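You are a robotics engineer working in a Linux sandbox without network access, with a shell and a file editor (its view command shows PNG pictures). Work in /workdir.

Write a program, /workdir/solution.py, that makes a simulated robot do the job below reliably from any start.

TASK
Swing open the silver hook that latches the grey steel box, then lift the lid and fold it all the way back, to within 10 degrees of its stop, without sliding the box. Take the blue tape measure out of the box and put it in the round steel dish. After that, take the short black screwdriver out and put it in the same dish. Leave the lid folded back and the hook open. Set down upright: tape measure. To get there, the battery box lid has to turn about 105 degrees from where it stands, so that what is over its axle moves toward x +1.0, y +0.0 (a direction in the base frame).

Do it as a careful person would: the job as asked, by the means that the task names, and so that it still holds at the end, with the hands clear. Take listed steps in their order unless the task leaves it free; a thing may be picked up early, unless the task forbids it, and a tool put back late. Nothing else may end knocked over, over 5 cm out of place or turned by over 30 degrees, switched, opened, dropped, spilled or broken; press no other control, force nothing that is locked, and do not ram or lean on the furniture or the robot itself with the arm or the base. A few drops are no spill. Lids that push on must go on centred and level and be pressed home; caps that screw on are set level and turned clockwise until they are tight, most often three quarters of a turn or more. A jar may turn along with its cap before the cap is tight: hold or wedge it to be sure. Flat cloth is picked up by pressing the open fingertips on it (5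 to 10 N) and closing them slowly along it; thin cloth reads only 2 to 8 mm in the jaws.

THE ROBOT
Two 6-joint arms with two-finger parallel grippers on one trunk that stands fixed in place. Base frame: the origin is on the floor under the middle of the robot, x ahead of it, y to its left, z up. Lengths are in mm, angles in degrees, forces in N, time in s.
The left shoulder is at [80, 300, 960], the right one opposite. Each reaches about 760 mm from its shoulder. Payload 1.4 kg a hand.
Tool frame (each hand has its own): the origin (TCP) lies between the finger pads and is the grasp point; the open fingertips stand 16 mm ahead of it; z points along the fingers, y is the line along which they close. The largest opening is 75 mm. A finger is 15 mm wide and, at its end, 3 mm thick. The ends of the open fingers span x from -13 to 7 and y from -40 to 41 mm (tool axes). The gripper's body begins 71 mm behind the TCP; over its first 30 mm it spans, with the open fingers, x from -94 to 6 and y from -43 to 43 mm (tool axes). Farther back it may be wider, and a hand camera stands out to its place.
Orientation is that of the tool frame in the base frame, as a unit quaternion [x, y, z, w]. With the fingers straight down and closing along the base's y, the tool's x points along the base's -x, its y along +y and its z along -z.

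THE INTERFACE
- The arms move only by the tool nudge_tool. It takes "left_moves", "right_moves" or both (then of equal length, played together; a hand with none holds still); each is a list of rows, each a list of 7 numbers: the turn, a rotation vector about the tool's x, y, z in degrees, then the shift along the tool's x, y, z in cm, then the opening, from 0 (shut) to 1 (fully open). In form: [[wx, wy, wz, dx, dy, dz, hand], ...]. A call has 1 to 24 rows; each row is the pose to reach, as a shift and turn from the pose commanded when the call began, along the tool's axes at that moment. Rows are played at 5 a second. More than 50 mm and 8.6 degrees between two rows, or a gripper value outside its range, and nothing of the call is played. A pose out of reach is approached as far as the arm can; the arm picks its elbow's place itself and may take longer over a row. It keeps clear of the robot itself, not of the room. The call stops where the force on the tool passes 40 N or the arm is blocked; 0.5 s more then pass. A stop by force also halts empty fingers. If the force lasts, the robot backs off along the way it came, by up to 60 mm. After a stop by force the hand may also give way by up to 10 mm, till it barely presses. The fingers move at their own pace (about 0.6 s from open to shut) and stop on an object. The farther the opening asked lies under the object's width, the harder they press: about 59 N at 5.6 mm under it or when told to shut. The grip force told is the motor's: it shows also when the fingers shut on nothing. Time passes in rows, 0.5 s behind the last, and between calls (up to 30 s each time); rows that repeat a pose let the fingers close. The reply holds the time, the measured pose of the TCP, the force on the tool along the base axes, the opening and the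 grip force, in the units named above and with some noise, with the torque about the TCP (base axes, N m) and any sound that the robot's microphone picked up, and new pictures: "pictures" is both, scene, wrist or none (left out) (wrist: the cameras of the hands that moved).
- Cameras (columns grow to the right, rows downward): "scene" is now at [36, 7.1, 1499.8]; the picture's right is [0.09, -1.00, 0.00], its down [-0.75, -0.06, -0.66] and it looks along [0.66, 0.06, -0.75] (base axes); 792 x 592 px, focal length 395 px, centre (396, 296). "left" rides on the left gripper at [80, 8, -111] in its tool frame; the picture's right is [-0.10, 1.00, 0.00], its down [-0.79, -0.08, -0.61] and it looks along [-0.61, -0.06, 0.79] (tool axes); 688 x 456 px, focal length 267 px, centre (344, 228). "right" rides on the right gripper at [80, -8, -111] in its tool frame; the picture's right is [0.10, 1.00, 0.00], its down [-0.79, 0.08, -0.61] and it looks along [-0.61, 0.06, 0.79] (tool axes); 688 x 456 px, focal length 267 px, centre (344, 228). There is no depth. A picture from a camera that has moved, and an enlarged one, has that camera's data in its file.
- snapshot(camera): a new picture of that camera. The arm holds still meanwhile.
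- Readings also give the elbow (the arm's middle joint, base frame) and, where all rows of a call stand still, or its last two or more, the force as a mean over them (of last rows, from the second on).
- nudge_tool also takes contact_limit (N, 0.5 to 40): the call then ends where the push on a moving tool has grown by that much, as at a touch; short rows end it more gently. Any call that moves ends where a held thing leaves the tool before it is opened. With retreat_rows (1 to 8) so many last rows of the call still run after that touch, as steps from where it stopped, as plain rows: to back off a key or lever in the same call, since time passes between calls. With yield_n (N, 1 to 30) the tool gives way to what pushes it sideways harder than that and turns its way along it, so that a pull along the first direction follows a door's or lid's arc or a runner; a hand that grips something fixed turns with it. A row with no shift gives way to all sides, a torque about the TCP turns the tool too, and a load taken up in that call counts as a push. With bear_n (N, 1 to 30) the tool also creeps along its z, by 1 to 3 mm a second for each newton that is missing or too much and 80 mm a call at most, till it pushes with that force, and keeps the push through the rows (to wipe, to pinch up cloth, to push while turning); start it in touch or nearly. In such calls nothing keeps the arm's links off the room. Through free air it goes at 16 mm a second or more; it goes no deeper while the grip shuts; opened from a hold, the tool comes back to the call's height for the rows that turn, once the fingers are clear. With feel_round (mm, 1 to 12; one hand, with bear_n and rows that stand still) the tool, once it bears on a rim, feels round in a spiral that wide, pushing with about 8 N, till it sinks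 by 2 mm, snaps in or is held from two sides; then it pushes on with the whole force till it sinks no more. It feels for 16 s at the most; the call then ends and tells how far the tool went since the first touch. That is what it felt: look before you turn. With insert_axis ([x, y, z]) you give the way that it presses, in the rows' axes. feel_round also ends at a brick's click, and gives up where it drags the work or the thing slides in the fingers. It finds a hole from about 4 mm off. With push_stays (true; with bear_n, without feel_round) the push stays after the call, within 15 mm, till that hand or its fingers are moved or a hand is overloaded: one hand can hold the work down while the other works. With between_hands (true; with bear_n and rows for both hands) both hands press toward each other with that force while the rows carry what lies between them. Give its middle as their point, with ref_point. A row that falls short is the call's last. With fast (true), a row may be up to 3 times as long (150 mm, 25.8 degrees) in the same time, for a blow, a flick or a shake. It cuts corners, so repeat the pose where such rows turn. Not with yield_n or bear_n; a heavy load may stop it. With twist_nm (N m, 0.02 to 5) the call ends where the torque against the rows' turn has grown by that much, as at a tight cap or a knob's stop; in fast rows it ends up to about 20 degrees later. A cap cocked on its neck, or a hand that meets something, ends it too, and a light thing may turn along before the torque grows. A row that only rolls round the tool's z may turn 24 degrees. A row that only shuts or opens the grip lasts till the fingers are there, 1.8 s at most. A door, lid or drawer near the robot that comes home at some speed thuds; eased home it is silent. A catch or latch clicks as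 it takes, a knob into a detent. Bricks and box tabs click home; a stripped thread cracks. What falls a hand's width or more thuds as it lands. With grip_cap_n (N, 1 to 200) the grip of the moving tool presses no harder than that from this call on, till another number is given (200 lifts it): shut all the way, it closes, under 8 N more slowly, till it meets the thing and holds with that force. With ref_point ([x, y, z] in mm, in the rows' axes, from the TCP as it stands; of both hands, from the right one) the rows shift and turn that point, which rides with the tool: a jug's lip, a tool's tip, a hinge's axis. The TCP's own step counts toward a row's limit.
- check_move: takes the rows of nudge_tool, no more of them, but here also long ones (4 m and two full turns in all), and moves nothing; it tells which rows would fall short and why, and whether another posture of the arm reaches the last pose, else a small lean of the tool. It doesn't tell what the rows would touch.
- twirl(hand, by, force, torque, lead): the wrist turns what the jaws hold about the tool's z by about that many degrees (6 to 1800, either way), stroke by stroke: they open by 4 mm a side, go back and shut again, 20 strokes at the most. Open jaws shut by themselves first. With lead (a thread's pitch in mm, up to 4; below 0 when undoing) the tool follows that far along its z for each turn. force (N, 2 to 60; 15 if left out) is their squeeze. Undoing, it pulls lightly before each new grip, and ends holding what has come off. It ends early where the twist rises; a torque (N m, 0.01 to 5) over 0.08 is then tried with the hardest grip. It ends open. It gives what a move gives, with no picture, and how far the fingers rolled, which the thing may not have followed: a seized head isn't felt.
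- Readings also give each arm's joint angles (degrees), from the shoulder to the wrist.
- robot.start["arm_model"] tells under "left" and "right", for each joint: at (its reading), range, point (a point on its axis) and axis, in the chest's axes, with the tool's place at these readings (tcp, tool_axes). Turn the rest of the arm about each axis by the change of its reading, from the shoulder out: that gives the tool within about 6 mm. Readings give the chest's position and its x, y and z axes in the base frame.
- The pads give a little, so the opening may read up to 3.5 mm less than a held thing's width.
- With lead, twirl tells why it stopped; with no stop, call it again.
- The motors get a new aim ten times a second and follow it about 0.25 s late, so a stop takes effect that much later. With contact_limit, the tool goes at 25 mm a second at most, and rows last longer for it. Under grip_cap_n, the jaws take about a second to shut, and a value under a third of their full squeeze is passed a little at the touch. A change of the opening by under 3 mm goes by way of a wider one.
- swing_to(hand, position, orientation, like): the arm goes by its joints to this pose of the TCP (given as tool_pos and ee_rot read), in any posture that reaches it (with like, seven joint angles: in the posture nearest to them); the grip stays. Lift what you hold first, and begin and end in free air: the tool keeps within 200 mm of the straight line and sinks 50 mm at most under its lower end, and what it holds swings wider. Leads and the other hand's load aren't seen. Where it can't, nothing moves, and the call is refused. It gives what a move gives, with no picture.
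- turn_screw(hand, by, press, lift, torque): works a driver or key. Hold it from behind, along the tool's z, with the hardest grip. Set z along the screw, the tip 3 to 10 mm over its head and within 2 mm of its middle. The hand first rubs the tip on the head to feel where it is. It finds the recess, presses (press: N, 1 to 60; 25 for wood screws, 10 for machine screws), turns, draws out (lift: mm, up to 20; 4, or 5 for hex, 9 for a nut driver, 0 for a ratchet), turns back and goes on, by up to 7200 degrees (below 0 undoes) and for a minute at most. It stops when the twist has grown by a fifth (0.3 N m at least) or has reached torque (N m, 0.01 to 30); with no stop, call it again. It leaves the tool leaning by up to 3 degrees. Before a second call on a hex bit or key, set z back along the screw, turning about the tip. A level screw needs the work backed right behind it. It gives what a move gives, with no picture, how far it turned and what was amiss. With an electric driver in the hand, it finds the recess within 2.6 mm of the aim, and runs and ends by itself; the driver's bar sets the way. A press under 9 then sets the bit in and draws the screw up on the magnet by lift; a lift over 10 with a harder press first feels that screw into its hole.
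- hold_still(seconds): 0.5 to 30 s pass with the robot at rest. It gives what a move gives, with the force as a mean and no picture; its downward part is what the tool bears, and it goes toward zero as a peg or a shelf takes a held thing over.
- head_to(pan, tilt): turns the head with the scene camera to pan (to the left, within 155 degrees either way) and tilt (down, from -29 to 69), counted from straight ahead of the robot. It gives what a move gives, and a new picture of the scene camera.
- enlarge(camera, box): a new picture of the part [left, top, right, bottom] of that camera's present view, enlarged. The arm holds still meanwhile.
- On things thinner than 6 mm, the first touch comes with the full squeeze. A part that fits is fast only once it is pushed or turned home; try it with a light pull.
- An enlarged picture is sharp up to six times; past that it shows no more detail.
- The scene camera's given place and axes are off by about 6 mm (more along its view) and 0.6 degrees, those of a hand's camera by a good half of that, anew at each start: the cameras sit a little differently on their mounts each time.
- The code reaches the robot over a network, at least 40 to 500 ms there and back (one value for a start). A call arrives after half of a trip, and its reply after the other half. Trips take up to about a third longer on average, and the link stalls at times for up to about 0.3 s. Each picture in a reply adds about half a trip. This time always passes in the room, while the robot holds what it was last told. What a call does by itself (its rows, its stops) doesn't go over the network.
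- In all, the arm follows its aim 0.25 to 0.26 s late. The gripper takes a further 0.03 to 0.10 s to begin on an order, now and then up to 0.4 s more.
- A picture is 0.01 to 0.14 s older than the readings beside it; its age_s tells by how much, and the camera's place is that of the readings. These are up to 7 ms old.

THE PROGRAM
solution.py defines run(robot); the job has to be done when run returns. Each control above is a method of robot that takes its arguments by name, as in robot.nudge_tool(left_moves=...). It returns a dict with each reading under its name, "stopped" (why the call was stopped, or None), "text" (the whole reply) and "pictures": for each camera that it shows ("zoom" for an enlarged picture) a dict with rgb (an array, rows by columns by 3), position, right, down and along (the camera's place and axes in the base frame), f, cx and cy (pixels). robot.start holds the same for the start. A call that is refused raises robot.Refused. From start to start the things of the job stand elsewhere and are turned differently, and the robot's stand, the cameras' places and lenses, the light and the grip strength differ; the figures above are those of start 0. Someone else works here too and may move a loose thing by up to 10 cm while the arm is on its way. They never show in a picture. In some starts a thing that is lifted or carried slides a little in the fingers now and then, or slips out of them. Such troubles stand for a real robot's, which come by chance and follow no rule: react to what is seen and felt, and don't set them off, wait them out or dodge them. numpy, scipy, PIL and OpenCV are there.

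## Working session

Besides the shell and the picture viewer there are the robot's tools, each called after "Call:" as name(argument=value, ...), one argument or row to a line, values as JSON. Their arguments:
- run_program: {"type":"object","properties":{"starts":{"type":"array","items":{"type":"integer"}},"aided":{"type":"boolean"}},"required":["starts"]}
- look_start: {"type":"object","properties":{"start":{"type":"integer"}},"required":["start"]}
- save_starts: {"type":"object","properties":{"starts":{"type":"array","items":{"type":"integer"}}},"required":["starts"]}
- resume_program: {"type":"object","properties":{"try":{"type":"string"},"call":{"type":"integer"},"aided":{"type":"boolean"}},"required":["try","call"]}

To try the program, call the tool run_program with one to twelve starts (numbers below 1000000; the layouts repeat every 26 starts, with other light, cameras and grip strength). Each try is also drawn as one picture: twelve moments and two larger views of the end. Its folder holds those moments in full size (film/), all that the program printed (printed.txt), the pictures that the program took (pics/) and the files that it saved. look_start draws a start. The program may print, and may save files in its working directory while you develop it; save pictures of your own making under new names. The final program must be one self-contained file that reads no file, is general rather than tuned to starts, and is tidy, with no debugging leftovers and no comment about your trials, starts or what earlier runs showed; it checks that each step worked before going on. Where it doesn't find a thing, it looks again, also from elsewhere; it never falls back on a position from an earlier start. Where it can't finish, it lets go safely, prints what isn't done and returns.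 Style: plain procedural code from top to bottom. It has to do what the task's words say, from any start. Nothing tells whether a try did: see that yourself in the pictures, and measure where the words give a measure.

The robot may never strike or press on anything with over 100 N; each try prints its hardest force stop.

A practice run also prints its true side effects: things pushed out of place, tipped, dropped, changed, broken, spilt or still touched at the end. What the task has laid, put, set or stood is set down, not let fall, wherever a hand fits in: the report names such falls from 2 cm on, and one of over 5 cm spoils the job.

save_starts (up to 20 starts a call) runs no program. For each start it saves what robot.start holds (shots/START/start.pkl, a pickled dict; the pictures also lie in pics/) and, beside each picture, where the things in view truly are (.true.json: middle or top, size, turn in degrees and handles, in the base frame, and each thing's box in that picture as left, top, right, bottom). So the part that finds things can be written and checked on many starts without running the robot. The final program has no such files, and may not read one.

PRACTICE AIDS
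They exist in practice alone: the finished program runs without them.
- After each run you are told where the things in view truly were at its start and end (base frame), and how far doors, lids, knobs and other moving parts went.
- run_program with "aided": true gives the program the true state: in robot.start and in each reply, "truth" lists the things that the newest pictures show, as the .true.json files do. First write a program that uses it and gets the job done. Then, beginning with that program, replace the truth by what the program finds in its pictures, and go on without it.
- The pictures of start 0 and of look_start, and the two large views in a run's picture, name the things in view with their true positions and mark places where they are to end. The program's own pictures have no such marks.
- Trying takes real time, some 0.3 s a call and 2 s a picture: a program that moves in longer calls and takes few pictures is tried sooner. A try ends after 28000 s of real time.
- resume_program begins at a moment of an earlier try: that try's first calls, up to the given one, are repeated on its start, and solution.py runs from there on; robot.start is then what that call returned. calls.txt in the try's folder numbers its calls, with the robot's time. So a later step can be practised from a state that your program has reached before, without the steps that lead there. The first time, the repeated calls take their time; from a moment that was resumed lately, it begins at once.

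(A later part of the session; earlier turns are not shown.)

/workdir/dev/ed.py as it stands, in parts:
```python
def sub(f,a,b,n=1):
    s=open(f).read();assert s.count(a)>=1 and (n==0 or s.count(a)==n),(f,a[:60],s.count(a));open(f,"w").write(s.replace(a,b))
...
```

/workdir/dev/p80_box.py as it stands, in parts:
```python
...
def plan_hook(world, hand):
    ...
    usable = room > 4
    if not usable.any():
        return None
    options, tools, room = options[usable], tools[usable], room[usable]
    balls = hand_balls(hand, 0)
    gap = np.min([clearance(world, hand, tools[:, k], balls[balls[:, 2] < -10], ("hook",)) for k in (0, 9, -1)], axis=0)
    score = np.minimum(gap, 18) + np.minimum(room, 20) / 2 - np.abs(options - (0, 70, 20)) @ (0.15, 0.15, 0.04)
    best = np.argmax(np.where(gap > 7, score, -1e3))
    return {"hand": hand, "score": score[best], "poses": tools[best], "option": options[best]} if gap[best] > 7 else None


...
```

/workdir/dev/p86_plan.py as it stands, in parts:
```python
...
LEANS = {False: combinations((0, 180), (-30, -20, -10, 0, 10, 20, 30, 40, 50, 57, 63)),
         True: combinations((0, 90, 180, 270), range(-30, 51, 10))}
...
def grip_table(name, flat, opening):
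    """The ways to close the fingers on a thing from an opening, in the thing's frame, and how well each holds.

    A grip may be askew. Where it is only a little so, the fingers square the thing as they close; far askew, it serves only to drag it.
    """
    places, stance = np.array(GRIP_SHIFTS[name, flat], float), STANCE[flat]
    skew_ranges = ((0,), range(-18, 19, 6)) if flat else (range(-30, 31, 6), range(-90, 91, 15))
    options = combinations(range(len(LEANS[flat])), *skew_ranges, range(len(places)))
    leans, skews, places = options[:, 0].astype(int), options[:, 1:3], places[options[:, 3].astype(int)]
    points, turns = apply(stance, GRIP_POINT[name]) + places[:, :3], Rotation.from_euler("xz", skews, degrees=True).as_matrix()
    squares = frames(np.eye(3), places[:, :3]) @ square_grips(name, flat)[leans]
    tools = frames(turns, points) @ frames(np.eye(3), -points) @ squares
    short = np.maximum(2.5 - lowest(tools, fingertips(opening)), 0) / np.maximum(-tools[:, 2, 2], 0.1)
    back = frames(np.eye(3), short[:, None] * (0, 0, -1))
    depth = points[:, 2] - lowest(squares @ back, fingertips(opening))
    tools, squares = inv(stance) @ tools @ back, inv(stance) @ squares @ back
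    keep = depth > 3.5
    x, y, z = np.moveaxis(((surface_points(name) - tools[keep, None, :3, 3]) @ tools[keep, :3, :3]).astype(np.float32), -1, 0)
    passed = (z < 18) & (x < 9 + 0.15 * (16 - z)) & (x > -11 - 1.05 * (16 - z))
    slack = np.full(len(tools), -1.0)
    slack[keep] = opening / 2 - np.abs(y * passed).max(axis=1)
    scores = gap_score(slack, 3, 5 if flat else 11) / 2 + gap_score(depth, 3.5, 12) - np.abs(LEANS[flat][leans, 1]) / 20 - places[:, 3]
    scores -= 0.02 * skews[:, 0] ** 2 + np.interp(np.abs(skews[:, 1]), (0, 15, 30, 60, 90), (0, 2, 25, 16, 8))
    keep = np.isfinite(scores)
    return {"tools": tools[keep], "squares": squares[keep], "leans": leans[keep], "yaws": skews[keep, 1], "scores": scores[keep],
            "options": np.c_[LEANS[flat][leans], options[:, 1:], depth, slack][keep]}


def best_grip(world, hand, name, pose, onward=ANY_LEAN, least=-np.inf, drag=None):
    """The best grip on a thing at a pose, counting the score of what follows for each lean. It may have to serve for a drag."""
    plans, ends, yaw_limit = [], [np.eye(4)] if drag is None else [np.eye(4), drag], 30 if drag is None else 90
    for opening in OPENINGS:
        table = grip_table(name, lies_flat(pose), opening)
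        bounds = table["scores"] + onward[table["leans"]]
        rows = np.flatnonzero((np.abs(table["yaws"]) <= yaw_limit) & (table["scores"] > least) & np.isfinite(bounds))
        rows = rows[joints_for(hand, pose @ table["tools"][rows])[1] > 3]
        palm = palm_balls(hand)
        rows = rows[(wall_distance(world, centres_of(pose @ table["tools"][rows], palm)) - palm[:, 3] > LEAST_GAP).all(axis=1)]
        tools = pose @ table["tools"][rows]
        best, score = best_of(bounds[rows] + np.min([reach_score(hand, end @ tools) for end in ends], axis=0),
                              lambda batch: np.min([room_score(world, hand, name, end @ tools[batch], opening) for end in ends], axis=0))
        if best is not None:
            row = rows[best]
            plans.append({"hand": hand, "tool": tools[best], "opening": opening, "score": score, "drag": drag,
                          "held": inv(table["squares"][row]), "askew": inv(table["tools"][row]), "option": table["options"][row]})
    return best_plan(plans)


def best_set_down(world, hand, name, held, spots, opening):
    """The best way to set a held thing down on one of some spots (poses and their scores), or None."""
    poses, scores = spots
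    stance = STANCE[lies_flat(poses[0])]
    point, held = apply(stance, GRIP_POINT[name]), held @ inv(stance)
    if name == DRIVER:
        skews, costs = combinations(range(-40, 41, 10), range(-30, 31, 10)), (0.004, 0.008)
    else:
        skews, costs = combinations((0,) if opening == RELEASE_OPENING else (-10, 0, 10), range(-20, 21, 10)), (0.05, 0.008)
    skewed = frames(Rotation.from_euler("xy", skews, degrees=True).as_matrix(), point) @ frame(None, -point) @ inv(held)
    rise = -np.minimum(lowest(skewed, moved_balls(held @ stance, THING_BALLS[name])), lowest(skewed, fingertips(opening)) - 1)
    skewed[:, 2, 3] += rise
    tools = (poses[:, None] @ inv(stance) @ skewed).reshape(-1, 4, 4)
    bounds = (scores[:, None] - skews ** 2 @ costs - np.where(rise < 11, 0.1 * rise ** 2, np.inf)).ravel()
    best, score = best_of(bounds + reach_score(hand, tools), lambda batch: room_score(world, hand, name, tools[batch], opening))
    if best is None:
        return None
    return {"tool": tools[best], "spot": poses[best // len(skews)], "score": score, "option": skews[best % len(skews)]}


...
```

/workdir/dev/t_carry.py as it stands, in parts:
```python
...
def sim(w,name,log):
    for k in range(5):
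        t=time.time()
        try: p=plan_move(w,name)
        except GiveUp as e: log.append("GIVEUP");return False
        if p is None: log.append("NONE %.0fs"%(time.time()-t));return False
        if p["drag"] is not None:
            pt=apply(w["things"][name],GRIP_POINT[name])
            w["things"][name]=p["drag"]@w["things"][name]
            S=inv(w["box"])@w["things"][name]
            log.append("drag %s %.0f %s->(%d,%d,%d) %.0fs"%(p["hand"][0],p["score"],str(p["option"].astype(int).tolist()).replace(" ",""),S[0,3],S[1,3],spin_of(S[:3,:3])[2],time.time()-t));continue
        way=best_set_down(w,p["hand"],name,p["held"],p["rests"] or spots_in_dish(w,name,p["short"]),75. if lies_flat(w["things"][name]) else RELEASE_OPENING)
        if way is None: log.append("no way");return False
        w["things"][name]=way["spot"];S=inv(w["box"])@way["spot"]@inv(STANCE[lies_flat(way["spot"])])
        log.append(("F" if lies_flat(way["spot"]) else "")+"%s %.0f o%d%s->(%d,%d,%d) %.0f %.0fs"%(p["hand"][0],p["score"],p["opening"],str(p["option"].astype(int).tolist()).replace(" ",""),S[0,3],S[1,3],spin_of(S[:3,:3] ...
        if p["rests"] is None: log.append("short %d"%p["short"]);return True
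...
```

```bash
cd /workdir/dev; cat p88_carry.py p9_run.py
```

```text
# ---------------------------------------------------------------- moving the things

def locate_dish_from_head(rig):
    """Looks for the dish where it was last seen and beside the box. Tells whether it was found."""
    world = rig["world"]
    points = [apply(world["box"], (u, v, DISH_RIM)) for u, v in ((0, -300), (0, 300), (0, -700), (0, 700))]
    for point in points if world["dish"] is None else [np.r_[world["dish"], DISH_RIM]]:
        place = find_dish(world, face(rig, point), point, 400 if world["dish"] is None else 130)
        if place is not None:
            middle = apply(inv(world["box"]), (*place, DISH_RIM))
            closer = find_dish(world, view_of(rig, middle - (130, 130, 40), middle + (130, 130, 0)), place, 40)
            world["dish"] = place if closer is None else closer
            return True
    return False


def survey_pose(world, hand, point):
    """A pose from which the hand's camera looks steeply down on a point of the box frame."""
    options = combinations(range(-180, 180, 20), range(-10, 51, 15), range(-90, 91, 45), (0, 60, 120))
    axes = tool_axes(*options[:, :3].T)
    target = apply(world["box"], point)
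    toward_arm = unit((BASE_X - target[0], SIDE[hand] * BASE_Y - target[1], 0))
    tools = frames(axes, target + 190 * UP + options[:, 3:] * toward_arm)
    cameras = tools @ camera_mount(hand)
    ways = unit(target - cameras[:, :3, 3])
    local = np.einsum("nji,nj->ni", cameras[:, :3, :3], ways)
    aside = np.maximum(np.abs(local[:, 0] / local[:, 2]), np.abs(local[:, 1] / local[:, 2] + 0.45))
    usable = (joints_for(hand, tools)[1] > 5) & (local[:, 2] > 0)
    balls = hand_balls(hand, FULL_OPENING)
    best, score = best_of(np.where(usable, -40 * aside ** 2 - 100 * (1 + ways[:, 2]), -np.inf),
                          lambda batch: gap_score(clearance(world, hand, tools[batch], balls), 20, 40))
    return None if best is None else {"hand": hand, "tool": tools[best], "score": score}


def search_views(rig):
    """Pictures of the places where a thing may be, first from the head and then from a hand, each with its rectangle."""
    world = rig["world"]
    park_both(rig)
    locate_dish_from_head(rig)
    dish = apply(inv(world["box"]), (*world["dish"], 0))[:2]
    for middle, half in (((0, 0), (95, 190)), (dish, (70, 70)), ((-25, -350), (144, 168)), ((-130, 0), (24, 216))):
        yield view_of(rig, (*np.subtract(middle, half) - 25, TABLE), (*np.add(middle, half) + 25, RIM)), middle, half
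    for middle in ((-20, -60), (-20, 80), dish, (-20, -140), (-20, 150), (-20, -260)):
        plan = best_plan([survey_pose(world, hand, (*middle, BOX_FLOOR)) for hand in SIDE])
        if plan:
            park(rig, OTHER[plan["hand"]])
            set_fingers(rig, plan["hand"], FULL_OPENING, 1)
            travel(rig, plan["hand"], plan["tool"])
            view, box_seen = locate_hand(rig, plan["hand"])
            locate_dish(rig, plan["hand"], view, box_seen)
            yield view, middle, (115, 140)


def look_for(rig, names):
    """Finds things anew: it looks on until a picture shows each clearly, and else takes the likeliest place."""
    world, best = rig["world"], dict.fromkeys(names)
    for name in names:
        world["things"].pop(name, None)
    for view, middle, half in search_views(rig):
        for name in names:
            if name not in world["things"]:
                best[name] = best_plan([best[name], *find_thing(world, view, name, middle, half)])
                if best[name] and best[name]["score"] > 1.1:
                    world["things"][name] = best[name]["pose"]
        if all(name in world["things"] for name in names):
            return
    for name in names:
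        if not best[name] or best[name]["score"] < 0.85:
            raise GiveUp(f"the {name} could not be found")
        world["things"][name] = best[name]["pose"]


def in_dish(world, name):
    """Whether all of a thing is within the dish's rim, and the right way up."""
    if name not in world["things"] or lies_flat(world["things"][name]):
        return False
    balls = moved_balls(world["things"][name], THING_BALLS[name])
    return (norm(balls[:, :2] - world["dish"]) + balls[:, 3]).max() < DISH_RADIUS + 3


def lookout_over(rig, hand, tool):
    """A pose well above a grip or set-down, from which the hand's camera has it well in its picture."""
    options = combinations((HOVER, 110, 130, 150), range(-36, 37, 9))
    poses = backed_off(tool, options[:, :1]) @ frames(spin(options[:, 1:] * (0, 1, 0)), np.zeros(3))
    cameras = poses @ camera_mount(hand)
    aside = np.degrees(np.arccos((unit(tool[:3, 3] - cameras[:, :3, 3]) * cameras[:, :3, 2]).sum(axis=1)))
    scores = 0.1 * options[:, 0] - 0.2 * np.abs(options[:, 1]) - np.maximum(aside - 21, 0)
    scores -= 2 * np.maximum(25 - clearance(rig["world"], hand, poses, tool_balls(rig, hand)), 0)
    return poses[np.argmax(scores - 20 * np.maximum(5 - joints_for(hand, poses)[1], 0))]


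def take_hold(rig, name, plan, must_see):
    """Closes the fingers on a thing and tells whether they hold it. Where it lies otherwise than planned, that is noted."""
    world, hand = rig["world"], plan["hand"]
    planned, tool = world["things"][name], plan["tool"]
    park(rig, OTHER[hand])
    set_fingers(rig, hand, plan["opening"], 1)
    travel(rig, hand, lookout_over(rig, hand, tool))
    for last_look in (False, True):
        view, _ = locate_hand(rig, hand, 0.5 if last_look else 1.0)
        pose = see_again(world, view, name)
        in_view = unshaded(world, view["pose"][:3, 3], apply(planned, THING_HULLS[name]), name).mean() > 0.5
        if pose is None and must_see and (in_view or not last_look):
            if last_look:
                glide(rig, hand, [backed_off(tool, HOVER)])
            del world["things"][name]
            return False
        pose = world["things"][name] = world["things"][name] if pose is None else pose
        shift = apply(pose, GRIP_POINT[name]) - apply(planned, GRIP_POINT[name])
        if norm(shift) > 9 or norm(spin_of(pose[:3, :3] @ planned[:3, :3].T)) > 12:
            return False
        tool = pose @ inv(planned) @ plan["tool"] if lies_flat(pose) else shifted(plan["tool"], shift)
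        if not last_look:
            travel(rig, hand, backed_off(tool, NEAR), 20)
        settle(rig, hand, backed_off(tool, NEAR), 4.0)
    glide(rig, hand, [backed_off(tool, 9)], 10)
    if norm(true_pose(rig, hand)[:3, 3] - backed_off(tool, 9)[:3, 3]) < 14:
        settle(rig, hand, tool)
        set_fingers(rig, hand, 0, 2)
    del world["things"][name]
    if not is_holding(rig, hand):
        let_go(rig, hand, plan["opening"])
    return is_holding(rig, hand)


def lift(rig, name, plan):
    """Lifts the thing in the fingers and tells whether it has come along. If it has slid far, it is put back for a new grip."""
    hand = plan["hand"]
    held, tool = plan["held"] if rig["width"][hand] < SQUARED_WIDTH else plan["askew"], true_pose(rig, hand)
    rig["held"][hand] = name, held
    for height, step in ((20, 6), (HOVER, 15)):
        if is_holding(rig, hand):
            glide(rig, hand, [backed_off(tool, height)], step)
    if is_holding(rig, hand):
        hand_view(rig, hand)
        slid = apply(tool @ rig["held"][hand][1], GRIP_POINT[name]) - apply(tool @ held, GRIP_POINT[name])
        if norm(slid) < 14:
            return True
        lower_to_rest(rig, hand, shifted(tool, -slid[2] * UP))
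    let_go(rig, hand, plan["opening"])
    return False


def drag(rig, plan):
    """Slides the thing in the fingers along what it rests on, and lets go of it."""
    hand = plan["hand"]
    glide(rig, hand, [plan["drag"] @ shifted(true_pose(rig, hand), 2 * UP)], 6)
    let_go(rig, hand, plan["opening"])


def let_go(rig, hand, opening):
    """Opens the fingers and draws the hand straight away."""
    rig["held"][hand] = None
    set_fingers(rig, hand, opening, 3)
    pose = true_pose(rig, hand)
    glide(rig, hand, [backed_off(pose, NEAR)], 7)
    glide(rig, hand, [backed_off(pose, HOVER)], 20)


def lower_to_rest(rig, hand, tool):
    """Lowers the load in small steps until it is borne. Returns how far above the planned height that was."""
    glide(rig, hand, [backed_off(tool, 24)], 8)
    lags = [lag_of(rig, hand)[2]]
    for _ in range(14):
        miss = tool[:3, 3] - true_pose(rig, hand)[:3, 3]
        if not is_holding(rig, hand) or len(lags) > 1 and lags[-1] > max(np.median(lags) + 6, lags[-2] + 2):
            break
        play(rig, hand, [shifted(rig["command"][hand], (*np.clip(0.5 * miss[:2], -3, 3), -5))])
        lags.append(lag_of(rig, hand)[2])
    play(rig, hand, [shifted(rig["command"][hand], 4 * UP)])
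    return -miss[2]


def check_dish(rig, hand, doubt):
    """Looks at the dish from a hand, and at the tape measure in it. Returns the view and whether the dish is seen."""
    world, before = rig["world"], rig["world"]["dish"]
    tape_inside = in_dish(world, TAPE)
    view, box_seen = locate_hand(rig, hand, doubt)
    seen = locate_dish(rig, hand, view, box_seen)
    if tape_inside:
        world["things"][TAPE] = shifted(world["things"][TAPE], (*(world["dish"] - before), 0))
        pose = see_again(world, view, TAPE)
        if pose is not None:
            world["things"][TAPE] = pose
    return view, seen


def come_over(rig, hand, way, in_the_dish):
    """Brings a load to just over its spot. Returns how far that spot has shifted, or None where a new plan is needed."""
    world, load, anchor, shift = rig["world"], rig["held"][hand], rig["world"]["dish"], np.zeros(3)
    for last_look in (False, True):
        tool = shifted(way["tool"], shift)
        travel(rig, hand, *((backed_off(tool, NEAR), 15) if last_look else (lookout_over(rig, hand, tool), 25)))
        if not is_holding(rig, hand):
            return None
        if not check_dish(rig, hand, 0.5 if last_look else 1.0)[1] and in_the_dish and not last_look:
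            locate_dish_from_head(rig)
        shift = np.r_[world["dish"] - anchor, 0] * in_the_dish
        if norm(shift) > 12 or rig["held"][hand] is not load:
            return None
    return shift


def set_down(rig, name, hand, spots, short=0):
    """Takes a held thing to one of some spots (None: in the dish) and notes where it is. Tells whether it was held all the way."""
    world, slack = rig["world"], 16
    for _ in range(9):
        opening = RELEASE_OPENING if rig["width"][hand] < SQUARED_WIDTH else min(rig["width"][hand] + 13, FULL_OPENING)
        way = best_set_down(world, hand, name, rig["held"][hand][1], spots or spots_in_dish(world, name, short), opening)
        if way is None:
            spots = rests(world, name)
            continue
        shift = come_over(rig, hand, way, spots is None)
        too_high = np.inf if shift is None else lower_to_rest(rig, hand, shifted(way["tool"], shift))
        if not is_holding(rig, hand):
            let_go(rig, hand, opening)
            return False
        if too_high < slack:
            let_go(rig, hand, opening)
            set_fingers(rig, hand, FULL_OPENING, 2)
            view, _ = check_dish(rig, hand, 0.7)
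            pose = see_again(dict(world, things={**world["things"], name: shifted(way["spot"], shift)}), view, name)
            if pose is not None:
                world["things"][name] = pose
            return True
        if shift is not None:
            slack += 6
            glide(rig, hand, [backed_off(true_pose(rig, hand), NEAR)])
    raise GiveUp(f"the {name} cannot be set down")


def move_to_dish(rig, name):
    """Brings a thing into the dish by as many moves as it takes. If it falls in, it is taken up and set down properly."""
    world, last, fallen = rig["world"], None, False
    for _ in range(16):
        must_see = True
        if name not in world["things"]:
            look_for(rig, [name])
            must_see = last is None or norm(world["things"][name][:3, 3] - last[:3, 3]) > 6
        if in_dish(world, name) and not fallen:
            return
        last = world["things"][name]
        plan = plan_move(dict(world, joints=dict.fromkeys(SIDE, PARKED)), name)
        if plan is None and not must_see:
            break
        if plan is None:
            del world["things"][name]
        elif take_hold(rig, name, plan, must_see):
            if plan["drag"] is not None:
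                drag(rig, plan)
            elif lift(rig, name, plan):
                fallen = not set_down(rig, name, plan["hand"], plan["rests"], plan["short"])
    if not in_dish(world, name):
        raise GiveUp(f"the {name} cannot be taken to the dish")


def look_over_dish(rig):
    """With the arms clear, makes sure of where the things are."""
    world = rig["world"]
    park_both(rig)
    middle = apply(inv(world["box"]), (*world["dish"], DISH_RIM))
    view = view_of(rig, middle - (100, 100, 40), middle + (100, 100, 40))
    missing = [name for name in (TAPE, DRIVER) if see_again(world, view, name) is None]
    if missing:
        look_for(rig, missing)


# ---------------------------------------------------------------- the job

def new_rig(robot):
    """All that the program knows about the robot and the room."""
    world = {"box": None, "lid": 0.0, "hook": 0.0, "dish": None, "things": {}, "joints": {}}
    rig = {"robot": robot, "world": world, "read": {}, "width": {}, "force": {}, "head_error": np.eye(4),
           "opening": dict.fromkeys(SIDE, FULL_OPENING), "held": dict.fromkeys(SIDE), "adrift": dict.fromkeys(SIDE, True),
           "bias": dict.fromkeys(SIDE, np.zeros(6)), "mount": {hand: camera_mount(hand) for hand in SIDE}}
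    take_in(rig, robot.start)
    rig["command"] = dict(rig["read"])
    return rig


def stand_down(rig):
    """Puts down whatever a hand still holds, and takes the hands away."""
    for hand in SIDE:
        try:
            if rig["held"][hand] and is_holding(rig, hand):
                name = rig["held"][hand][0]
                set_down(rig, name, hand, rests(rig["world"], name))
            if rig["world"]["box"] is not None:
                park(rig, hand)
        except (GiveUp, rig["robot"].Refused) as reason:
            print(f"The {hand} hand stays where it is: {reason}.")


def run(robot):
    rig = new_rig(robot)
    world = rig["world"]
    to_do = ["open the hook", "fold back the lid", "put the tape measure in the dish", "put the screwdriver in the dish"]
    try:
        for hand in SIDE:
            calibrate_camera(rig, hand, robot.start["pictures"][hand])
        raise_arms(rig)
        locate_box(rig, robot.start["head pan, tilt"][0])
        if not locate_dish_from_head(rig):
            raise GiveUp("the dish was not found")
        for step in (open_hook, open_lid):
            try:
                step(rig)
            except GiveUp:
                park_both(rig)
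                locate_box(rig, np.degrees(np.arctan2(world["box"][1, 3], world["box"][0, 3])))
                step(rig)
            to_do.pop(0)
        look_for(rig, [TAPE, DRIVER])
        move_to_dish(rig, TAPE)
        to_do.pop(0)
        move_to_dish(rig, DRIVER)
        to_do[0] = "make sure that both things are in the dish"
        look_over_dish(rig)
        for name in (TAPE, DRIVER):
            move_to_dish(rig, name)
        to_do[0] = "leave the lid folded back and the hook open"
        check_box(rig)
        to_do.pop(0)
    except (GiveUp, robot.Refused) as reason:
        print(f"Stopped: {reason}. Not done: {'; '.join(to_do)}.")
    stand_down(rig)
    if not to_do:
        print("Done: hook open, lid folded back, tape measure and screwdriver in the dish.")
```

```bash
cd /workdir/dev; python - <<'E'
from ed import *
sub("p86_plan.py",'''"scores": scores[keep],
            "options": np.c_[LEANS[flat][leans], options[:, 1:], depth, slack][keep]}''','"scores": scores[keep]}')
sub("p86_plan.py",', "option": table["options"][row]})','})')
sub("p86_plan.py",', "option": skews[best % len(skews)]}','}')
sub("p80_box.py",'"poses": tools[best], "option": options[best]}','"poses": tools[best]}')
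s=open("t_carry.py").read()
s=s.replace('str(p["option"].astype(int).tolist()).replace(" ","")','""')
open("t_carry.py","w").write(s)
E
grep -n 'flat' p55_things.py | head -20; grep -n 'shifted' p1_arm.py p2_vis.py p3_box.py p4_world.py; grep -n 'BOX_FLOOR *=' p*.py; grep -n '"force"' p[0-9]*.py
./build.sh final; python - <<'E'
import ast,re,collections
s=open('/workdir/solution.py').read()
t=ast.parse(s)
defs=[]
for n in t.body:
    if isinstance(n,(ast.FunctionDef,ast.ClassDef)): defs.append(n.name)
    elif isinstance(n,ast.Assign):
        for x in ast.walk(n.targets[0]):
            if isinstance(x,ast.Name): defs.append(x.id)
    elif isinstance(n,(ast.Import,ast.ImportFrom)):
        defs+= [a.asname or a.name for a in n.names]
uses=collections.Counter(x.id for x in ast.walk(t) if isinstance(x,ast.Name) and isinstance(x.ctx,ast.Load))
print("unused",[d for d in defs if not uses[d]])
print("dups",[d for d,c in collections.Counter(defs).items() if c>1])
top=set(defs)
for n in ast.walk(t):
    if isinstance(n,ast.FunctionDef):
        st={x.id for x in ast.walk(n) if isinstance(x,ast.Name) and isinstance(x.ctx,ast.Store)}|{a.arg for a in n.args.args}
        ld={x.id for x in ast.walk(n) if isinstance(x,ast.Name) and isinstance(x.ctx,ast.Load)}
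        if st&top: print("shadow",n.name,st&top)
        if st-ld-{"_"}: print("unusedlocal",n.name,st-ld-{"_"})
print(collections.Counter(len(l)//10*10 for l in s.split("\n") if len(l)>120))
E
```

```text
25:# A tape measure that has fallen may lie flat on a face. This is its pose then, seen from the ground under its middle.
29:def lies_flat(pose):
38:    flat = rays @ np.array([right, np.cross(look, right)]).T / (rays @ look)[:, None]
39:    ring = THING_HULLS[name][cv2.convexHull(flat.astype(np.float32), returnPoints=False)[:, 0]]
64:    return frame(pose[:3, :3], (*pose[:2, 3], support_height(world, pose[:2, 3]) + STANCE[lies_flat(pose)][2, 3]))
90:def thing_guesses(world, view, name, flat, middle, half):
108:        turns = np.arange(0, 180 if name == TAPE and not flat else 360, 15)
110:            pose = flat_frame(0, 0, turn) @ STANCE[flat]
142:    for flip in (0, 180) if name == DRIVER else (0, 90, -90) if lies_flat(pose) else (0,):
177:    for flat in (False, True) if name == TAPE else (False,):
178:        for x, y, turn in thing_guesses(world, view, name, flat, middle, half):
179:            pose, sure = fit_resting(world, view, name, resting(world, flat_frame(x, y, turn) @ STANCE[flat]), [8, 3, 3, 1], 0)
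p2_vis.py:118:        shifted = pixels(view, model(x + step, False)[0][seen, :3])
p2_vis.py:119:        slopes[:, i] = ((shifted - pix) * normals).sum(axis=1) * 100
p3_box.py:61:    """A pose turned about its own origin by x[:3] and shifted by x[3:]."""
p4_world.py:5:BOX_FLOOR = 764.0
p6_move.py:18:            rig["force"][hand] = np.array(reply[hand + "_ft_force"], float)
p9_run.py:8:    rig = {"robot": robot, "world": world, "read": {}, "width": {}, "force": {}, "head_error": np.eye(4),
unused ['on_plane', 'run']
dups []
shadow joints_for {'lift'}
shadow linearise {'shifted'}
shadow best_grip {'drag'}
shadow plan_drag {'drag'}
Counter({120: 54, 130: 21, 140: 9, 160: 1, 150: 1})
```

```bash
cd /workdir/dev; cat p0_head.py p6_move.py
```

```text
"""Unlatch and open the steel box, then move the tape measure and the screwdriver to the dish.

Lengths are in mm and angles in degrees. The box frame has its origin on the floor under the
middle of the box; u runs from the front to the hinges, v to the left and z up.
"""
import functools

import cv2
import numpy as np
from scipy import ndimage
from scipy.spatial.transform import Rotation

TABLE = 760.0
RIM = 883.0
LID_TOP = 908.0
HINGE = np.array([102.0, 0.0, 884.0])
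HOOK_PIVOT = np.array([-106.0, 0.0, 855.0])
LID_STOP = 105.0
LID_TIPPED = 90.0
LID_WEIGHT = 3.2
HOOK_STOP = 70.0
UP = np.array([0.0, 0.0, 1.0])
SIDE = {"left": 1.0, "right": -1.0}
OTHER = {"left": "right", "right": "left"}
RANDOM = np.random.default_rng(0)


class GiveUp(Exception):
    """A step cannot be finished."""


# ---------------------------------------------------------------- geometry

def frame(rotation=None, origin=(0, 0, 0)):
    T = np.eye(4)
    if rotation is not None:
        T[:3, :3] = rotation
    T[:3, 3] = origin
    return T


def spin(vector):
    """Rotation matrix of a rotation vector in degrees."""
    return Rotation.from_rotvec(np.asarray(vector, float), degrees=True).as_matrix()


def spin_of(matrix):
    return Rotation.from_matrix(matrix).as_rotvec(degrees=True)


def turn_about(point, vector):
    R = spin(vector)
    return frame(R, point - R @ point)


def apply(T, points):
    return np.asarray(points, float) @ T[:3, :3].T + T[:3, 3]


def inv(T):
    return frame(T[:3, :3].T, -T[:3, :3].T @ T[:3, 3])


def norm(vectors):
    return np.linalg.norm(vectors, axis=-1)


def unit(vectors):
    vectors = np.asarray(vectors, float)
    return vectors / (norm(vectors)[..., None] + 1e-12)


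def wrap(angle, period=360.0):
    return (angle + period / 2) % period - period / 2


def flat_frame(x, y, yaw, z=0.0):
    return frame(spin([0, 0, yaw]), (x, y, z))


def frames(rotations, origins):
    shape = np.broadcast_shapes(rotations.shape[:-2], np.shape(origins)[:-1])
    T = np.zeros(shape + (4, 4))
    T[..., :3, :3], T[..., :3, 3], T[..., 3, 3] = rotations, origins, 1
    return T


def combinations(*ranges):
    return np.stack(np.meshgrid(*ranges, indexing="ij"), axis=-1).reshape(-1, len(ranges)).astype(float)


def lid_frame(angle):
    return turn_about(HINGE, [0, angle, 0])


def hook_frame(angle):
    return turn_about(HOOK_PIVOT, [angle, 0, 0])


# ---------------------------------------------------------------- moving the arms

FULL_OPENING = 75.0
PARKED = np.array([-140.0, 36.0, 38.0, 80.0, 90.0, 0.0])
JOINT_PLAY = np.array([0.2, 0.2, 0.35, 0.35, 0.25, 0.25])
JOINT_FRICTION = np.array([0.15, 0.45, 0.45, 0.45, 0.22, 0.22])
JOINT_STIFFNESS = np.array([80.0, 80.0, 80.0, 10.0, 10.0, 10.0])
SMALL_TURNS = spin(sorted(combinations(*[np.arange(-9, 10, 1.5)] * 3), key=norm))


def take_in(rig, reply):
    """Keeps the newest readings."""
    for hand in SIDE:
        if hand + "_tool_pos" in reply:
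            rig["read"][hand] = frame(Rotation.from_quat(reply[hand + "_ee_rot"]).as_matrix(), reply[hand + "_tool_pos"])
            rig["width"][hand] = float(reply[hand + "_grip_width"])
            rig["force"][hand] = np.array(reply[hand + "_ft_force"], float)
            rig["world"]["joints"][hand] = np.delete(np.array(reply[hand + "_joint angles"], float), 2)
    return reply


def true_pose(rig, hand):
    """Where the tool is, with the error of the readings that its camera last showed taken out."""
    return nudged(rig["read"][hand], rig["bias"][hand])


def as_read(rig, hand, T):
    return nudged(T, -rig["bias"][hand])


def between(a, b, shares):
    turn, shares = spin_of(b[:3, :3] @ a[:3, :3].T), shares[:, None]
    return frames(spin(shares * turn) @ a[:3, :3], a[:3, 3] + shares * (b[:3, 3] - a[:3, 3]))


def shifted(T, shift):
    return frame(T[:3, :3], T[:3, 3] + shift)


def within_reach(hand, T):
    """The pose itself or, past a joint's limit, a like one that the arm can take."""
    joints, room = joints_for(hand, T)
    if room > 0.2:
        return T
    poses = frames(SMALL_TURNS @ T[:3, :3], T[:3, 3])
    fits = joints_for(hand, poses)[1] > 0.2
    return poses[np.argmax(fits)] if fits.any() else tool_at(hand, np.clip(joints, JOINT_LOW + 0.3, JOINT_HIGH - 0.3))


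def row_costs(hand, poses, step):
    """How many rows the way takes up to each of some close poses. A stretched elbow is read truly only while it moves slowly."""
    elbow = joints_for(hand, poses)[0][:, 2]
    turns = norm(spin_of(poses[1:, :3, :3] @ poses[:-1, :3, :3].transpose(0, 2, 1)))
    costs = [norm(np.diff(poses[:, :3, 3], axis=0)) / step, turns / min(7.5, 2 + step / 4),
             np.abs(np.diff(elbow)) / np.interp(elbow[1:], (40, 90), (1.5, 5))]
    return np.r_[0, np.cumsum(np.max(costs, axis=0) + 1e-6)]


def play(rig, hand, poses, step=25.0, opening=None):
    """Commands the tool through poses (as the readings count them). Tells whether the arm went all the way."""
    if opening is not None:
        rig["opening"][hand] = opening
    rows, last, shares = [], rig["command"][hand], np.linspace(0, 1, 13)
    for pose in (within_reach(hand, T) for T in poses):
        costs = row_costs(hand, between(last, pose, shares), step)
        marks = np.linspace(0, costs[-1], max(1, int(costs[-1] + 0.95)) + 1)[1:]
        rows += list(between(last, pose, np.interp(marks, costs, shares)))
        last = pose
    for first in range(0, len(rows), 24):
        part = rows[first:first + 24]
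        steps = [inv(rig["command"][hand]) @ pose for pose in part]
        moves = [[*spin_of(D[:3, :3]).tolist(), *(D[:3, 3] / 10).tolist(), rig["opening"][hand] / FULL_OPENING] for D in steps]
        reply = take_in(rig, rig["robot"].nudge_tool(**{hand + "_moves": moves}, pictures="none"))
        rig["command"][hand] = part[-1]
        if reply["stopped"] or "out of reach" in reply["text"]:
            rig["command"][hand], rig["adrift"][hand] = rig["read"][hand], True
        if reply["stopped"]:
            return False
    return True


def regain(rig, hand):
    """Where an arm's command is no longer known exactly, gives it a new one. Only in free air."""
    if not rig["adrift"][hand]:
        return
    T = within_reach(hand, rig["read"][hand])
    try:
        reply = rig["robot"].swing_to(hand=hand, position=T[:3, 3].tolist(), orientation=Rotation.from_matrix(T[:3, :3]).as_quat().tolist(),
                                      like=np.insert(joints_for(hand, T)[0], 2, 0).tolist())
    except rig["robot"].Refused:
        return
    take_in(rig, reply)
    rig["command"][hand], rig["adrift"][hand] = T, bool(reply["stopped"])


def lag_of(rig, hand):
    """How far the soft arm stands from its command."""
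    return rig["read"][hand][:3, 3] - rig["command"][hand][:3, 3]


def giving_way(hand, joints, forces):
    """How far the soft joints give way while the tool pushes with some forces."""
    levers = tool_at(hand, joints[:, None] + 0.01 * np.eye(6))[..., :3, 3] - tool_at(hand, joints)[:, None, :3, 3]
    return np.degrees((levers * forces[..., None, :]).sum(axis=-1) / np.radians(0.01) / 1000 / JOINT_STIFFNESS)


def pushing(rig, hand, poses, forces):
    """The commands that take the true tool along a path while it pushes with some forces."""
    joints = joints_for(hand, np.array([as_read(rig, hand, T) for T in poses]))[0]
    return tool_at(hand, joints + giving_way(hand, joints, forces) + JOINT_FRICTION * np.tanh(np.gradient(joints, axis=0) / 0.1))


def bearing_up(rig, hand, poses):
    """The commands that hold the tool at some poses under the weight of its load."""
    if not rig["held"][hand]:
        return poses
    joints = joints_for(hand, np.array([within_reach(hand, T) for T in poses]))[0]
    return tool_at(hand, joints + giving_way(hand, joints, WEIGHT[rig["held"][hand][0]] * UP))


def glide(rig, hand, poses, step=15.0):
    """Moves the true tool through poses."""
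    return play(rig, hand, bearing_up(rig, hand, [as_read(rig, hand, T) for T in poses]), step)


def set_fingers(rig, hand, opening, rows=3):
    play(rig, hand, [rig["command"][hand]] * rows, opening=opening)


def settle(rig, hand, T, tolerance=2.0):
    """Works the joints through their friction till the true tool is at T. Only in free air."""
    goal = within_reach(hand, as_read(rig, hand, T))
    wanted = joints_for(hand, goal)[0]
    for _ in range(5):
        if norm(goal[:3, 3] - rig["read"][hand][:3, 3]) < tolerance:
            return
        now, commanded = joints_for(hand, rig["read"][hand])[0], joints_for(hand, rig["command"][hand])[0]
        way = np.sign(wanted - now)
        lead = np.clip(way * (commanded - now), JOINT_PLAY, 4 * JOINT_PLAY)
        play(rig, hand, [tool_at(hand, np.where(np.abs(wanted - now) > 0.08, wanted + way * lead, commanded))])


def tool_balls(rig, hand):
    """Balls that cover a hand and its load, in the tool frame."""
    balls = hand_balls(hand, max(rig["opening"][hand], rig["width"][hand]))
    if rig["held"][hand]:
        name, held = rig["held"][hand]
        balls = np.vstack([balls, moved_balls(held, THING_BALLS[name])])
    return balls


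def is_holding(rig, hand):
    return rig["opening"][hand] == 0 and rig["width"][hand] > 22


def sweep(rig, hand, tools, step):
    """Plays a fine path in calls that each begin and end gently. Tells whether the arm went all the way."""
    costs = row_costs(hand, tools, step)
    calls = int(costs[-1] / 20) + 1
    ramp = np.arange(int(costs[-1] / calls) + 3) + 1.0
    speeds = np.minimum(3, np.minimum(ramp, ramp[::-1]))
    for call in range(calls):
        marks = (call + np.cumsum(speeds) / speeds.sum()) * costs[-1] / calls
        rows = np.minimum(np.searchsorted(costs, marks), len(tools) - 1)
        if not play(rig, hand, bearing_up(rig, hand, tools[rows]), 46):
            return False
    return True


def travel(rig, hand, T, step=35.0):
    """Takes the tool to T along a path on which the arm and its load keep clear of everything known."""
    for margin in (35.0 if rig["held"][hand] else 28.0, 22.0, 16.0):
        regain(rig, hand)
        start, goal = (joints_for(hand, within_reach(hand, pose))[0] for pose in (rig["read"][hand], as_read(rig, hand, T)))
        path = free_path(rig["world"], hand, start, goal, tool_balls(rig, hand), margin)
        if path is None:
            continue
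        joints = np.concatenate([joint_line(a, b, 0.05) for a, b in zip(path, path[1:])])
        if sweep(rig, hand, tool_at(hand, joints), step) or rig["held"][hand] and not is_holding(rig, hand):
            return
    raise GiveUp(f"the {hand} arm has no free path")


def park(rig, hand):
    """Folds an arm out to its side, clear of the work and of the head's view."""
    if np.abs(rig["world"]["joints"][hand] - PARKED).max() > 5:
        travel(rig, hand, nudged(tool_at(hand, PARKED), rig["bias"][hand]), step=45)


def park_both(rig):
    for hand in SIDE:
        park(rig, hand)


def tool_axes(heading, tilt, roll):
    """Fingers that lean from straight down toward a heading, and are then rolled about themselves."""
    angles = np.stack(np.broadcast_arrays(heading, 180.0 - np.asarray(tilt), roll), axis=-1)
    return Rotation.from_euler("ZYZ", angles.reshape(-1, 3), degrees=True).as_matrix().reshape(angles.shape + (3,))
```

```bash
cd /workdir/dev; grep -n 'on_plane' *.py | head; grep -n -B1 -A6 'def on_plane' p*.py; grep -n 'lift' p1_arm.py; cat lib.py | head -30; awk 'length>130{print FILENAME":"FNR": "length}' p[0-9]*.py
```

```text
p2_vis.py:42:def on_plane(view, pix, height):
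p2_vis.py-41-
p2_vis.py:42:def on_plane(view, pix, height):
p2_vis.py-43-    """Where the rays through some pixels meet a level plane."""
p2_vis.py-44-    pix = np.asarray(pix, float)
p2_vis.py-45-    rays = np.concatenate([(pix - view["centre"]) / view["f"], np.ones(pix.shape[:-1] + (1,))], axis=-1)
p2_vis.py-46-    rays = rays @ view["pose"][:3, :3].T
p2_vis.py-47-    eye = view["pose"][:3, 3]
p2_vis.py-48-    return eye + rays * ((height - eye[2]) / np.minimum(rays[..., 2], -1e-3))[..., None]
60:    lift = np.arctan2(r, h) - np.arctan2(FOREARM * np.sin(bend), UPPER_ARM + FOREARM * np.cos(bend))
62:    q = np.degrees(np.stack([-side * heading, lift, elbow, pitch - lift - elbow, side * yaw + np.pi / 2, -side * roll], axis=-1))
import glob
from util import *
for _f in sorted(glob.glob('/workdir/dev/p[0-9]*.py')): exec(compile(open(_f).read(),_f,'exec'))
def draw(view,edges,seen=None,im=None,S=2,col=(0,255,0)):
    if im is None:
        im=cv2.resize((255*(view['rgb']/255.)**0.7).astype(np.uint8),None,fx=S,fy=S,interpolation=cv2.INTER_CUBIC)
        cs,_=cv2.findContours(cv2.resize(view['hidden'],None,fx=S,fy=S,interpolation=0),cv2.RETR_LIST,cv2.CHAIN_APPROX_SIMPLE);cv2.drawContours(im,cs,-1,(0,128,255),1)
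    p=pixels(view,edges[:,:3]);ok=(edges[:,2]>10)&(True if seen is None else seen)
    for x,y in p[ok]:
        if abs(x)<3000 and abs(y)<3000: cv2.circle(im,(int(round((x+.5)*S-.5)),int(round((y+.5)*S-.5))),1,col,-1)
    return im
def grid(ims,cols,w):
    ims=[cv2.resize(i,(w,int(i.shape[0]*w/i.shape[1])),interpolation=cv2.INTER_AREA) for i in ims]
    h=max(i.shape[0] for i in ims);M=np.zeros((h*((len(ims)+cols-1)//cols),w*cols,3),np.uint8)
    for k,i in enumerate(ims): M[k//cols*h:k//cols*h+i.shape[0],k%cols*w:k%cols*w+w]=i
    return M
p2_vis.py:28: 142
p3_box.py:24: 149
p4_world.py:29: 132
p4_world.py:89: 142
p4_world.py:120: 131
p50_scene.py:74: 134
p55_things.py:19: 148
p55_things.py:22: 148
p55_things.py:52: 131
p55_things.py:86: 146
p55_things.py:98: 133
p55_things.py:104: 132
p55_things.py:124: 132
p55_things.py:132: 138
p55_things.py:168: 137
p55_things.py:204: 165
p55_things.py:208: 139
p6_move.py:89: 140
p7_look.py:49: 150
p80_box.py:145: 145
p80_box.py:156: 133
p86_plan.py:6: 137
p86_plan.py:23: 137
p86_plan.py:87: 144
p86_plan.py:108: 136
p86_plan.py:126: 135
p86_plan.py:144: 137
p86_plan.py:185: 138
p86_plan.py:204: 134
p88_carry.py:207: 131
```

```bash
cd /workdir/dev; awk 'length>130{print FILENAME":"FNR": "$0}' p[0-9]*.py; sed -n 36,52p p2_vis.py
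```

```text
p2_vis.py:28:     small = {key: cv2.resize(view[key], None, fx=scale, fy=scale, interpolation=cv2.INTER_AREA) for key in ("rgb", "light", "warm", "hidden")}
p3_box.py:24:     rings = [rectangle(2, 884, (-100, -195), (100, 195)), rectangle(2, 905, (-97, -192), (97, 192)), rectangle(2, LID_TOP, (-100, -195), (100, 195))]
p4_world.py:29:         cuts = np.array([[(x, side * (opening / 2 + y), z) for x in (far, 7) for y in (0, thick)] for z, far, thick in FINGER_CUTS])
p4_world.py:89:     parts = [wall_distance(world, points), blocks_distance(points, box, CLUTTER_BLOCKS), blocks_distance(points, np.eye(4), TRUNK_BLOCKS) - 6]
p4_world.py:120:     return a + np.linspace(0, 1, int(np.ceil(np.abs((b - a) * (1, 1, 0.8, 0.5, 0.4, 0.3)).max() / spacing)) + 2)[:, None] * (b - a)
p50_scene.py:74:     fits = [fit_box_from_head(view, (x, y, turn + flip), fit=fit_edges) for x, y, turn in lid_guesses(view)[:3] for flip in (0, -180)]
p55_things.py:19: THING_HULLS = {TAPE: np.vstack([np.insert(ring, 1, side * y, axis=1) for ring, y in ((TAPE_PROFILE, 13.8), (TAPE_DISC, 16.3)) for side in (1, -1)]),
p55_things.py:22:                DRIVER: np.array([(*on_driver_axis(x), r) for x, r in ((-32, 16.5), (-22, 15.5), (-9, 13.5), (0, 10), (20, 3), (32, 3), (45, 2.5))])}
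p55_things.py:52:         parts.append(outline(np.insert(TAPE_DISC, 1, -15 * np.sign(look[1]), axis=1)[::int(spacing / 4)], STEP, 2 * spacing, True))
p55_things.py:86:     cv2.polylines(hidden, list(np.rint(ends).astype(np.int32)), False, 1, 2 + int(3 * view["f"] / norm(eye - apply(world["box"], (0, 0, TABLE)))))
p55_things.py:98:     cells = combinations(*[m + 12 * step * (np.arange(n) - (n - 1) / 2) for m, n in zip(middle, np.ceil(np.divide(half, 6 * step)))])
p55_things.py:104:         usable = unshaded(world, eye, centres, name) & in_sight(view, project(view, centres)) & (wall_distance(world, centres) > 13)
p55_things.py:124:     """Fits the pose pose_of(x) of a thing, with x about zero. Returns the pose, how sure it is (0 to 1) and the evidence for it."""
p55_things.py:132:         return moved(to_camera @ pose, shape["edges"]), with_visibility and unshaded(world, eye, apply(pose, shape["edges"][:, :3]), name)
p55_things.py:168:     across *= np.sign(((points - points.mean(axis=0)) * across).sum(axis=1))[:, None] * max(1.8, 2 * norm(pose[:3, 3] - eye) / view["f"])
p55_things.py:204:     slopes = np.array([[cv2.Sobel(cv2.GaussianBlur(channel, (0, 0), 1.0), cv2.CV_32F, dy, dx, ksize=3) for dx, dy in ((1, 0), (0, 1))] for channel in (light, warm)])
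p55_things.py:208:     score = cv2.filter2D(doubled.real.astype(np.float32), -1, kernel.real) + cv2.filter2D(doubled.imag.astype(np.float32), -1, kernel.imag)
p6_move.py:89:         reply = rig["robot"].swing_to(hand=hand, position=T[:3, 3].tolist(), orientation=Rotation.from_matrix(T[:3, :3]).as_quat().tolist(),
p7_look.py:49:         pose, sure, _ = fit_thing(rig["world"], view, name, lambda x: start @ frame(spin(x[:3]), x[3:]) @ shifted(held, -point), [2, 6, 2, 4, 0.7, 4])
p80_box.py:145:     options = combinations(range(-60, 61, 10), range(55, 96, 10), (-110, -90, -70, -50, 50, 70, 90, 110), range(-60, 61, 15), range(65, 111, 15))
p80_box.py:156:         gaps = [clearance(dict(world, lid=angle), hand, tools[batch, k], balls[balls[:, 2] < -25]) for k, angle in enumerate(angles)]
p86_plan.py:6: # Where a grip may lie from the grip point (x, y, z), and its cost. A flat tape measure fits the jaws sideways only toward its round end.
p86_plan.py:23:     return np.array([(x, side * (opening / 2 + thick), z, 0) for z, far, thick in FINGER_CUTS[:5] for x in (far, 7) for side in (1, -1)])
p86_plan.py:87:     gap = np.min([clearance(world, hand, backed_off(tools, distance), balls, (name, "floor", "dish")) for distance in (0, NEAR, HOVER)], axis=0)
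p86_plan.py:108:     A grip may be askew. Where it is only a little so, the fingers square the thing as they close; far askew, it serves only to drag it.
p86_plan.py:126:     scores = gap_score(slack, 3, 5 if flat else 11) / 2 + gap_score(depth, 3.5, 12) - np.abs(LEANS[flat][leans, 1]) / 20 - places[:, 3]
p86_plan.py:144:                               lambda batch: np.min([room_score(world, hand, name, end @ tools[batch], opening) for end in ends], axis=0))
p86_plan.py:185:     poses = flat_frames(0 * options[:, 1:] + world["dish"], options[:, 0], DISH_FLOOR) @ flat_frames(options[:, 1:], 0 * options[:, 0], 0)
p86_plan.py:204:     poses = world["box"] @ flat_frames(options[:, :2], options[:, 2], np.where(options[:, 1] < -195, TABLE, BOX_FLOOR)) @ STANCE[flat]
p88_carry.py:207:     """Takes a held thing to one of some spots (None: in the dish) and notes where it is. Tells whether it was held all the way."""


def project(view, points):
    return pixels(view, apply(inv(view["pose"]), points))


def on_plane(view, pix, height):
    """Where the rays through some pixels meet a level plane."""
    pix = np.asarray(pix, float)
    rays = np.concatenate([(pix - view["centre"]) / view["f"], np.ones(pix.shape[:-1] + (1,))], axis=-1)
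    rays = rays @ view["pose"][:3, :3].T
    eye = view["pose"][:3, 3]
    return eye + rays * ((height - eye[2]) / np.minimum(rays[..., 2], -1e-3))[..., None]


def sample(image, pix):
    pix = np.asarray(pix, np.float32)
```

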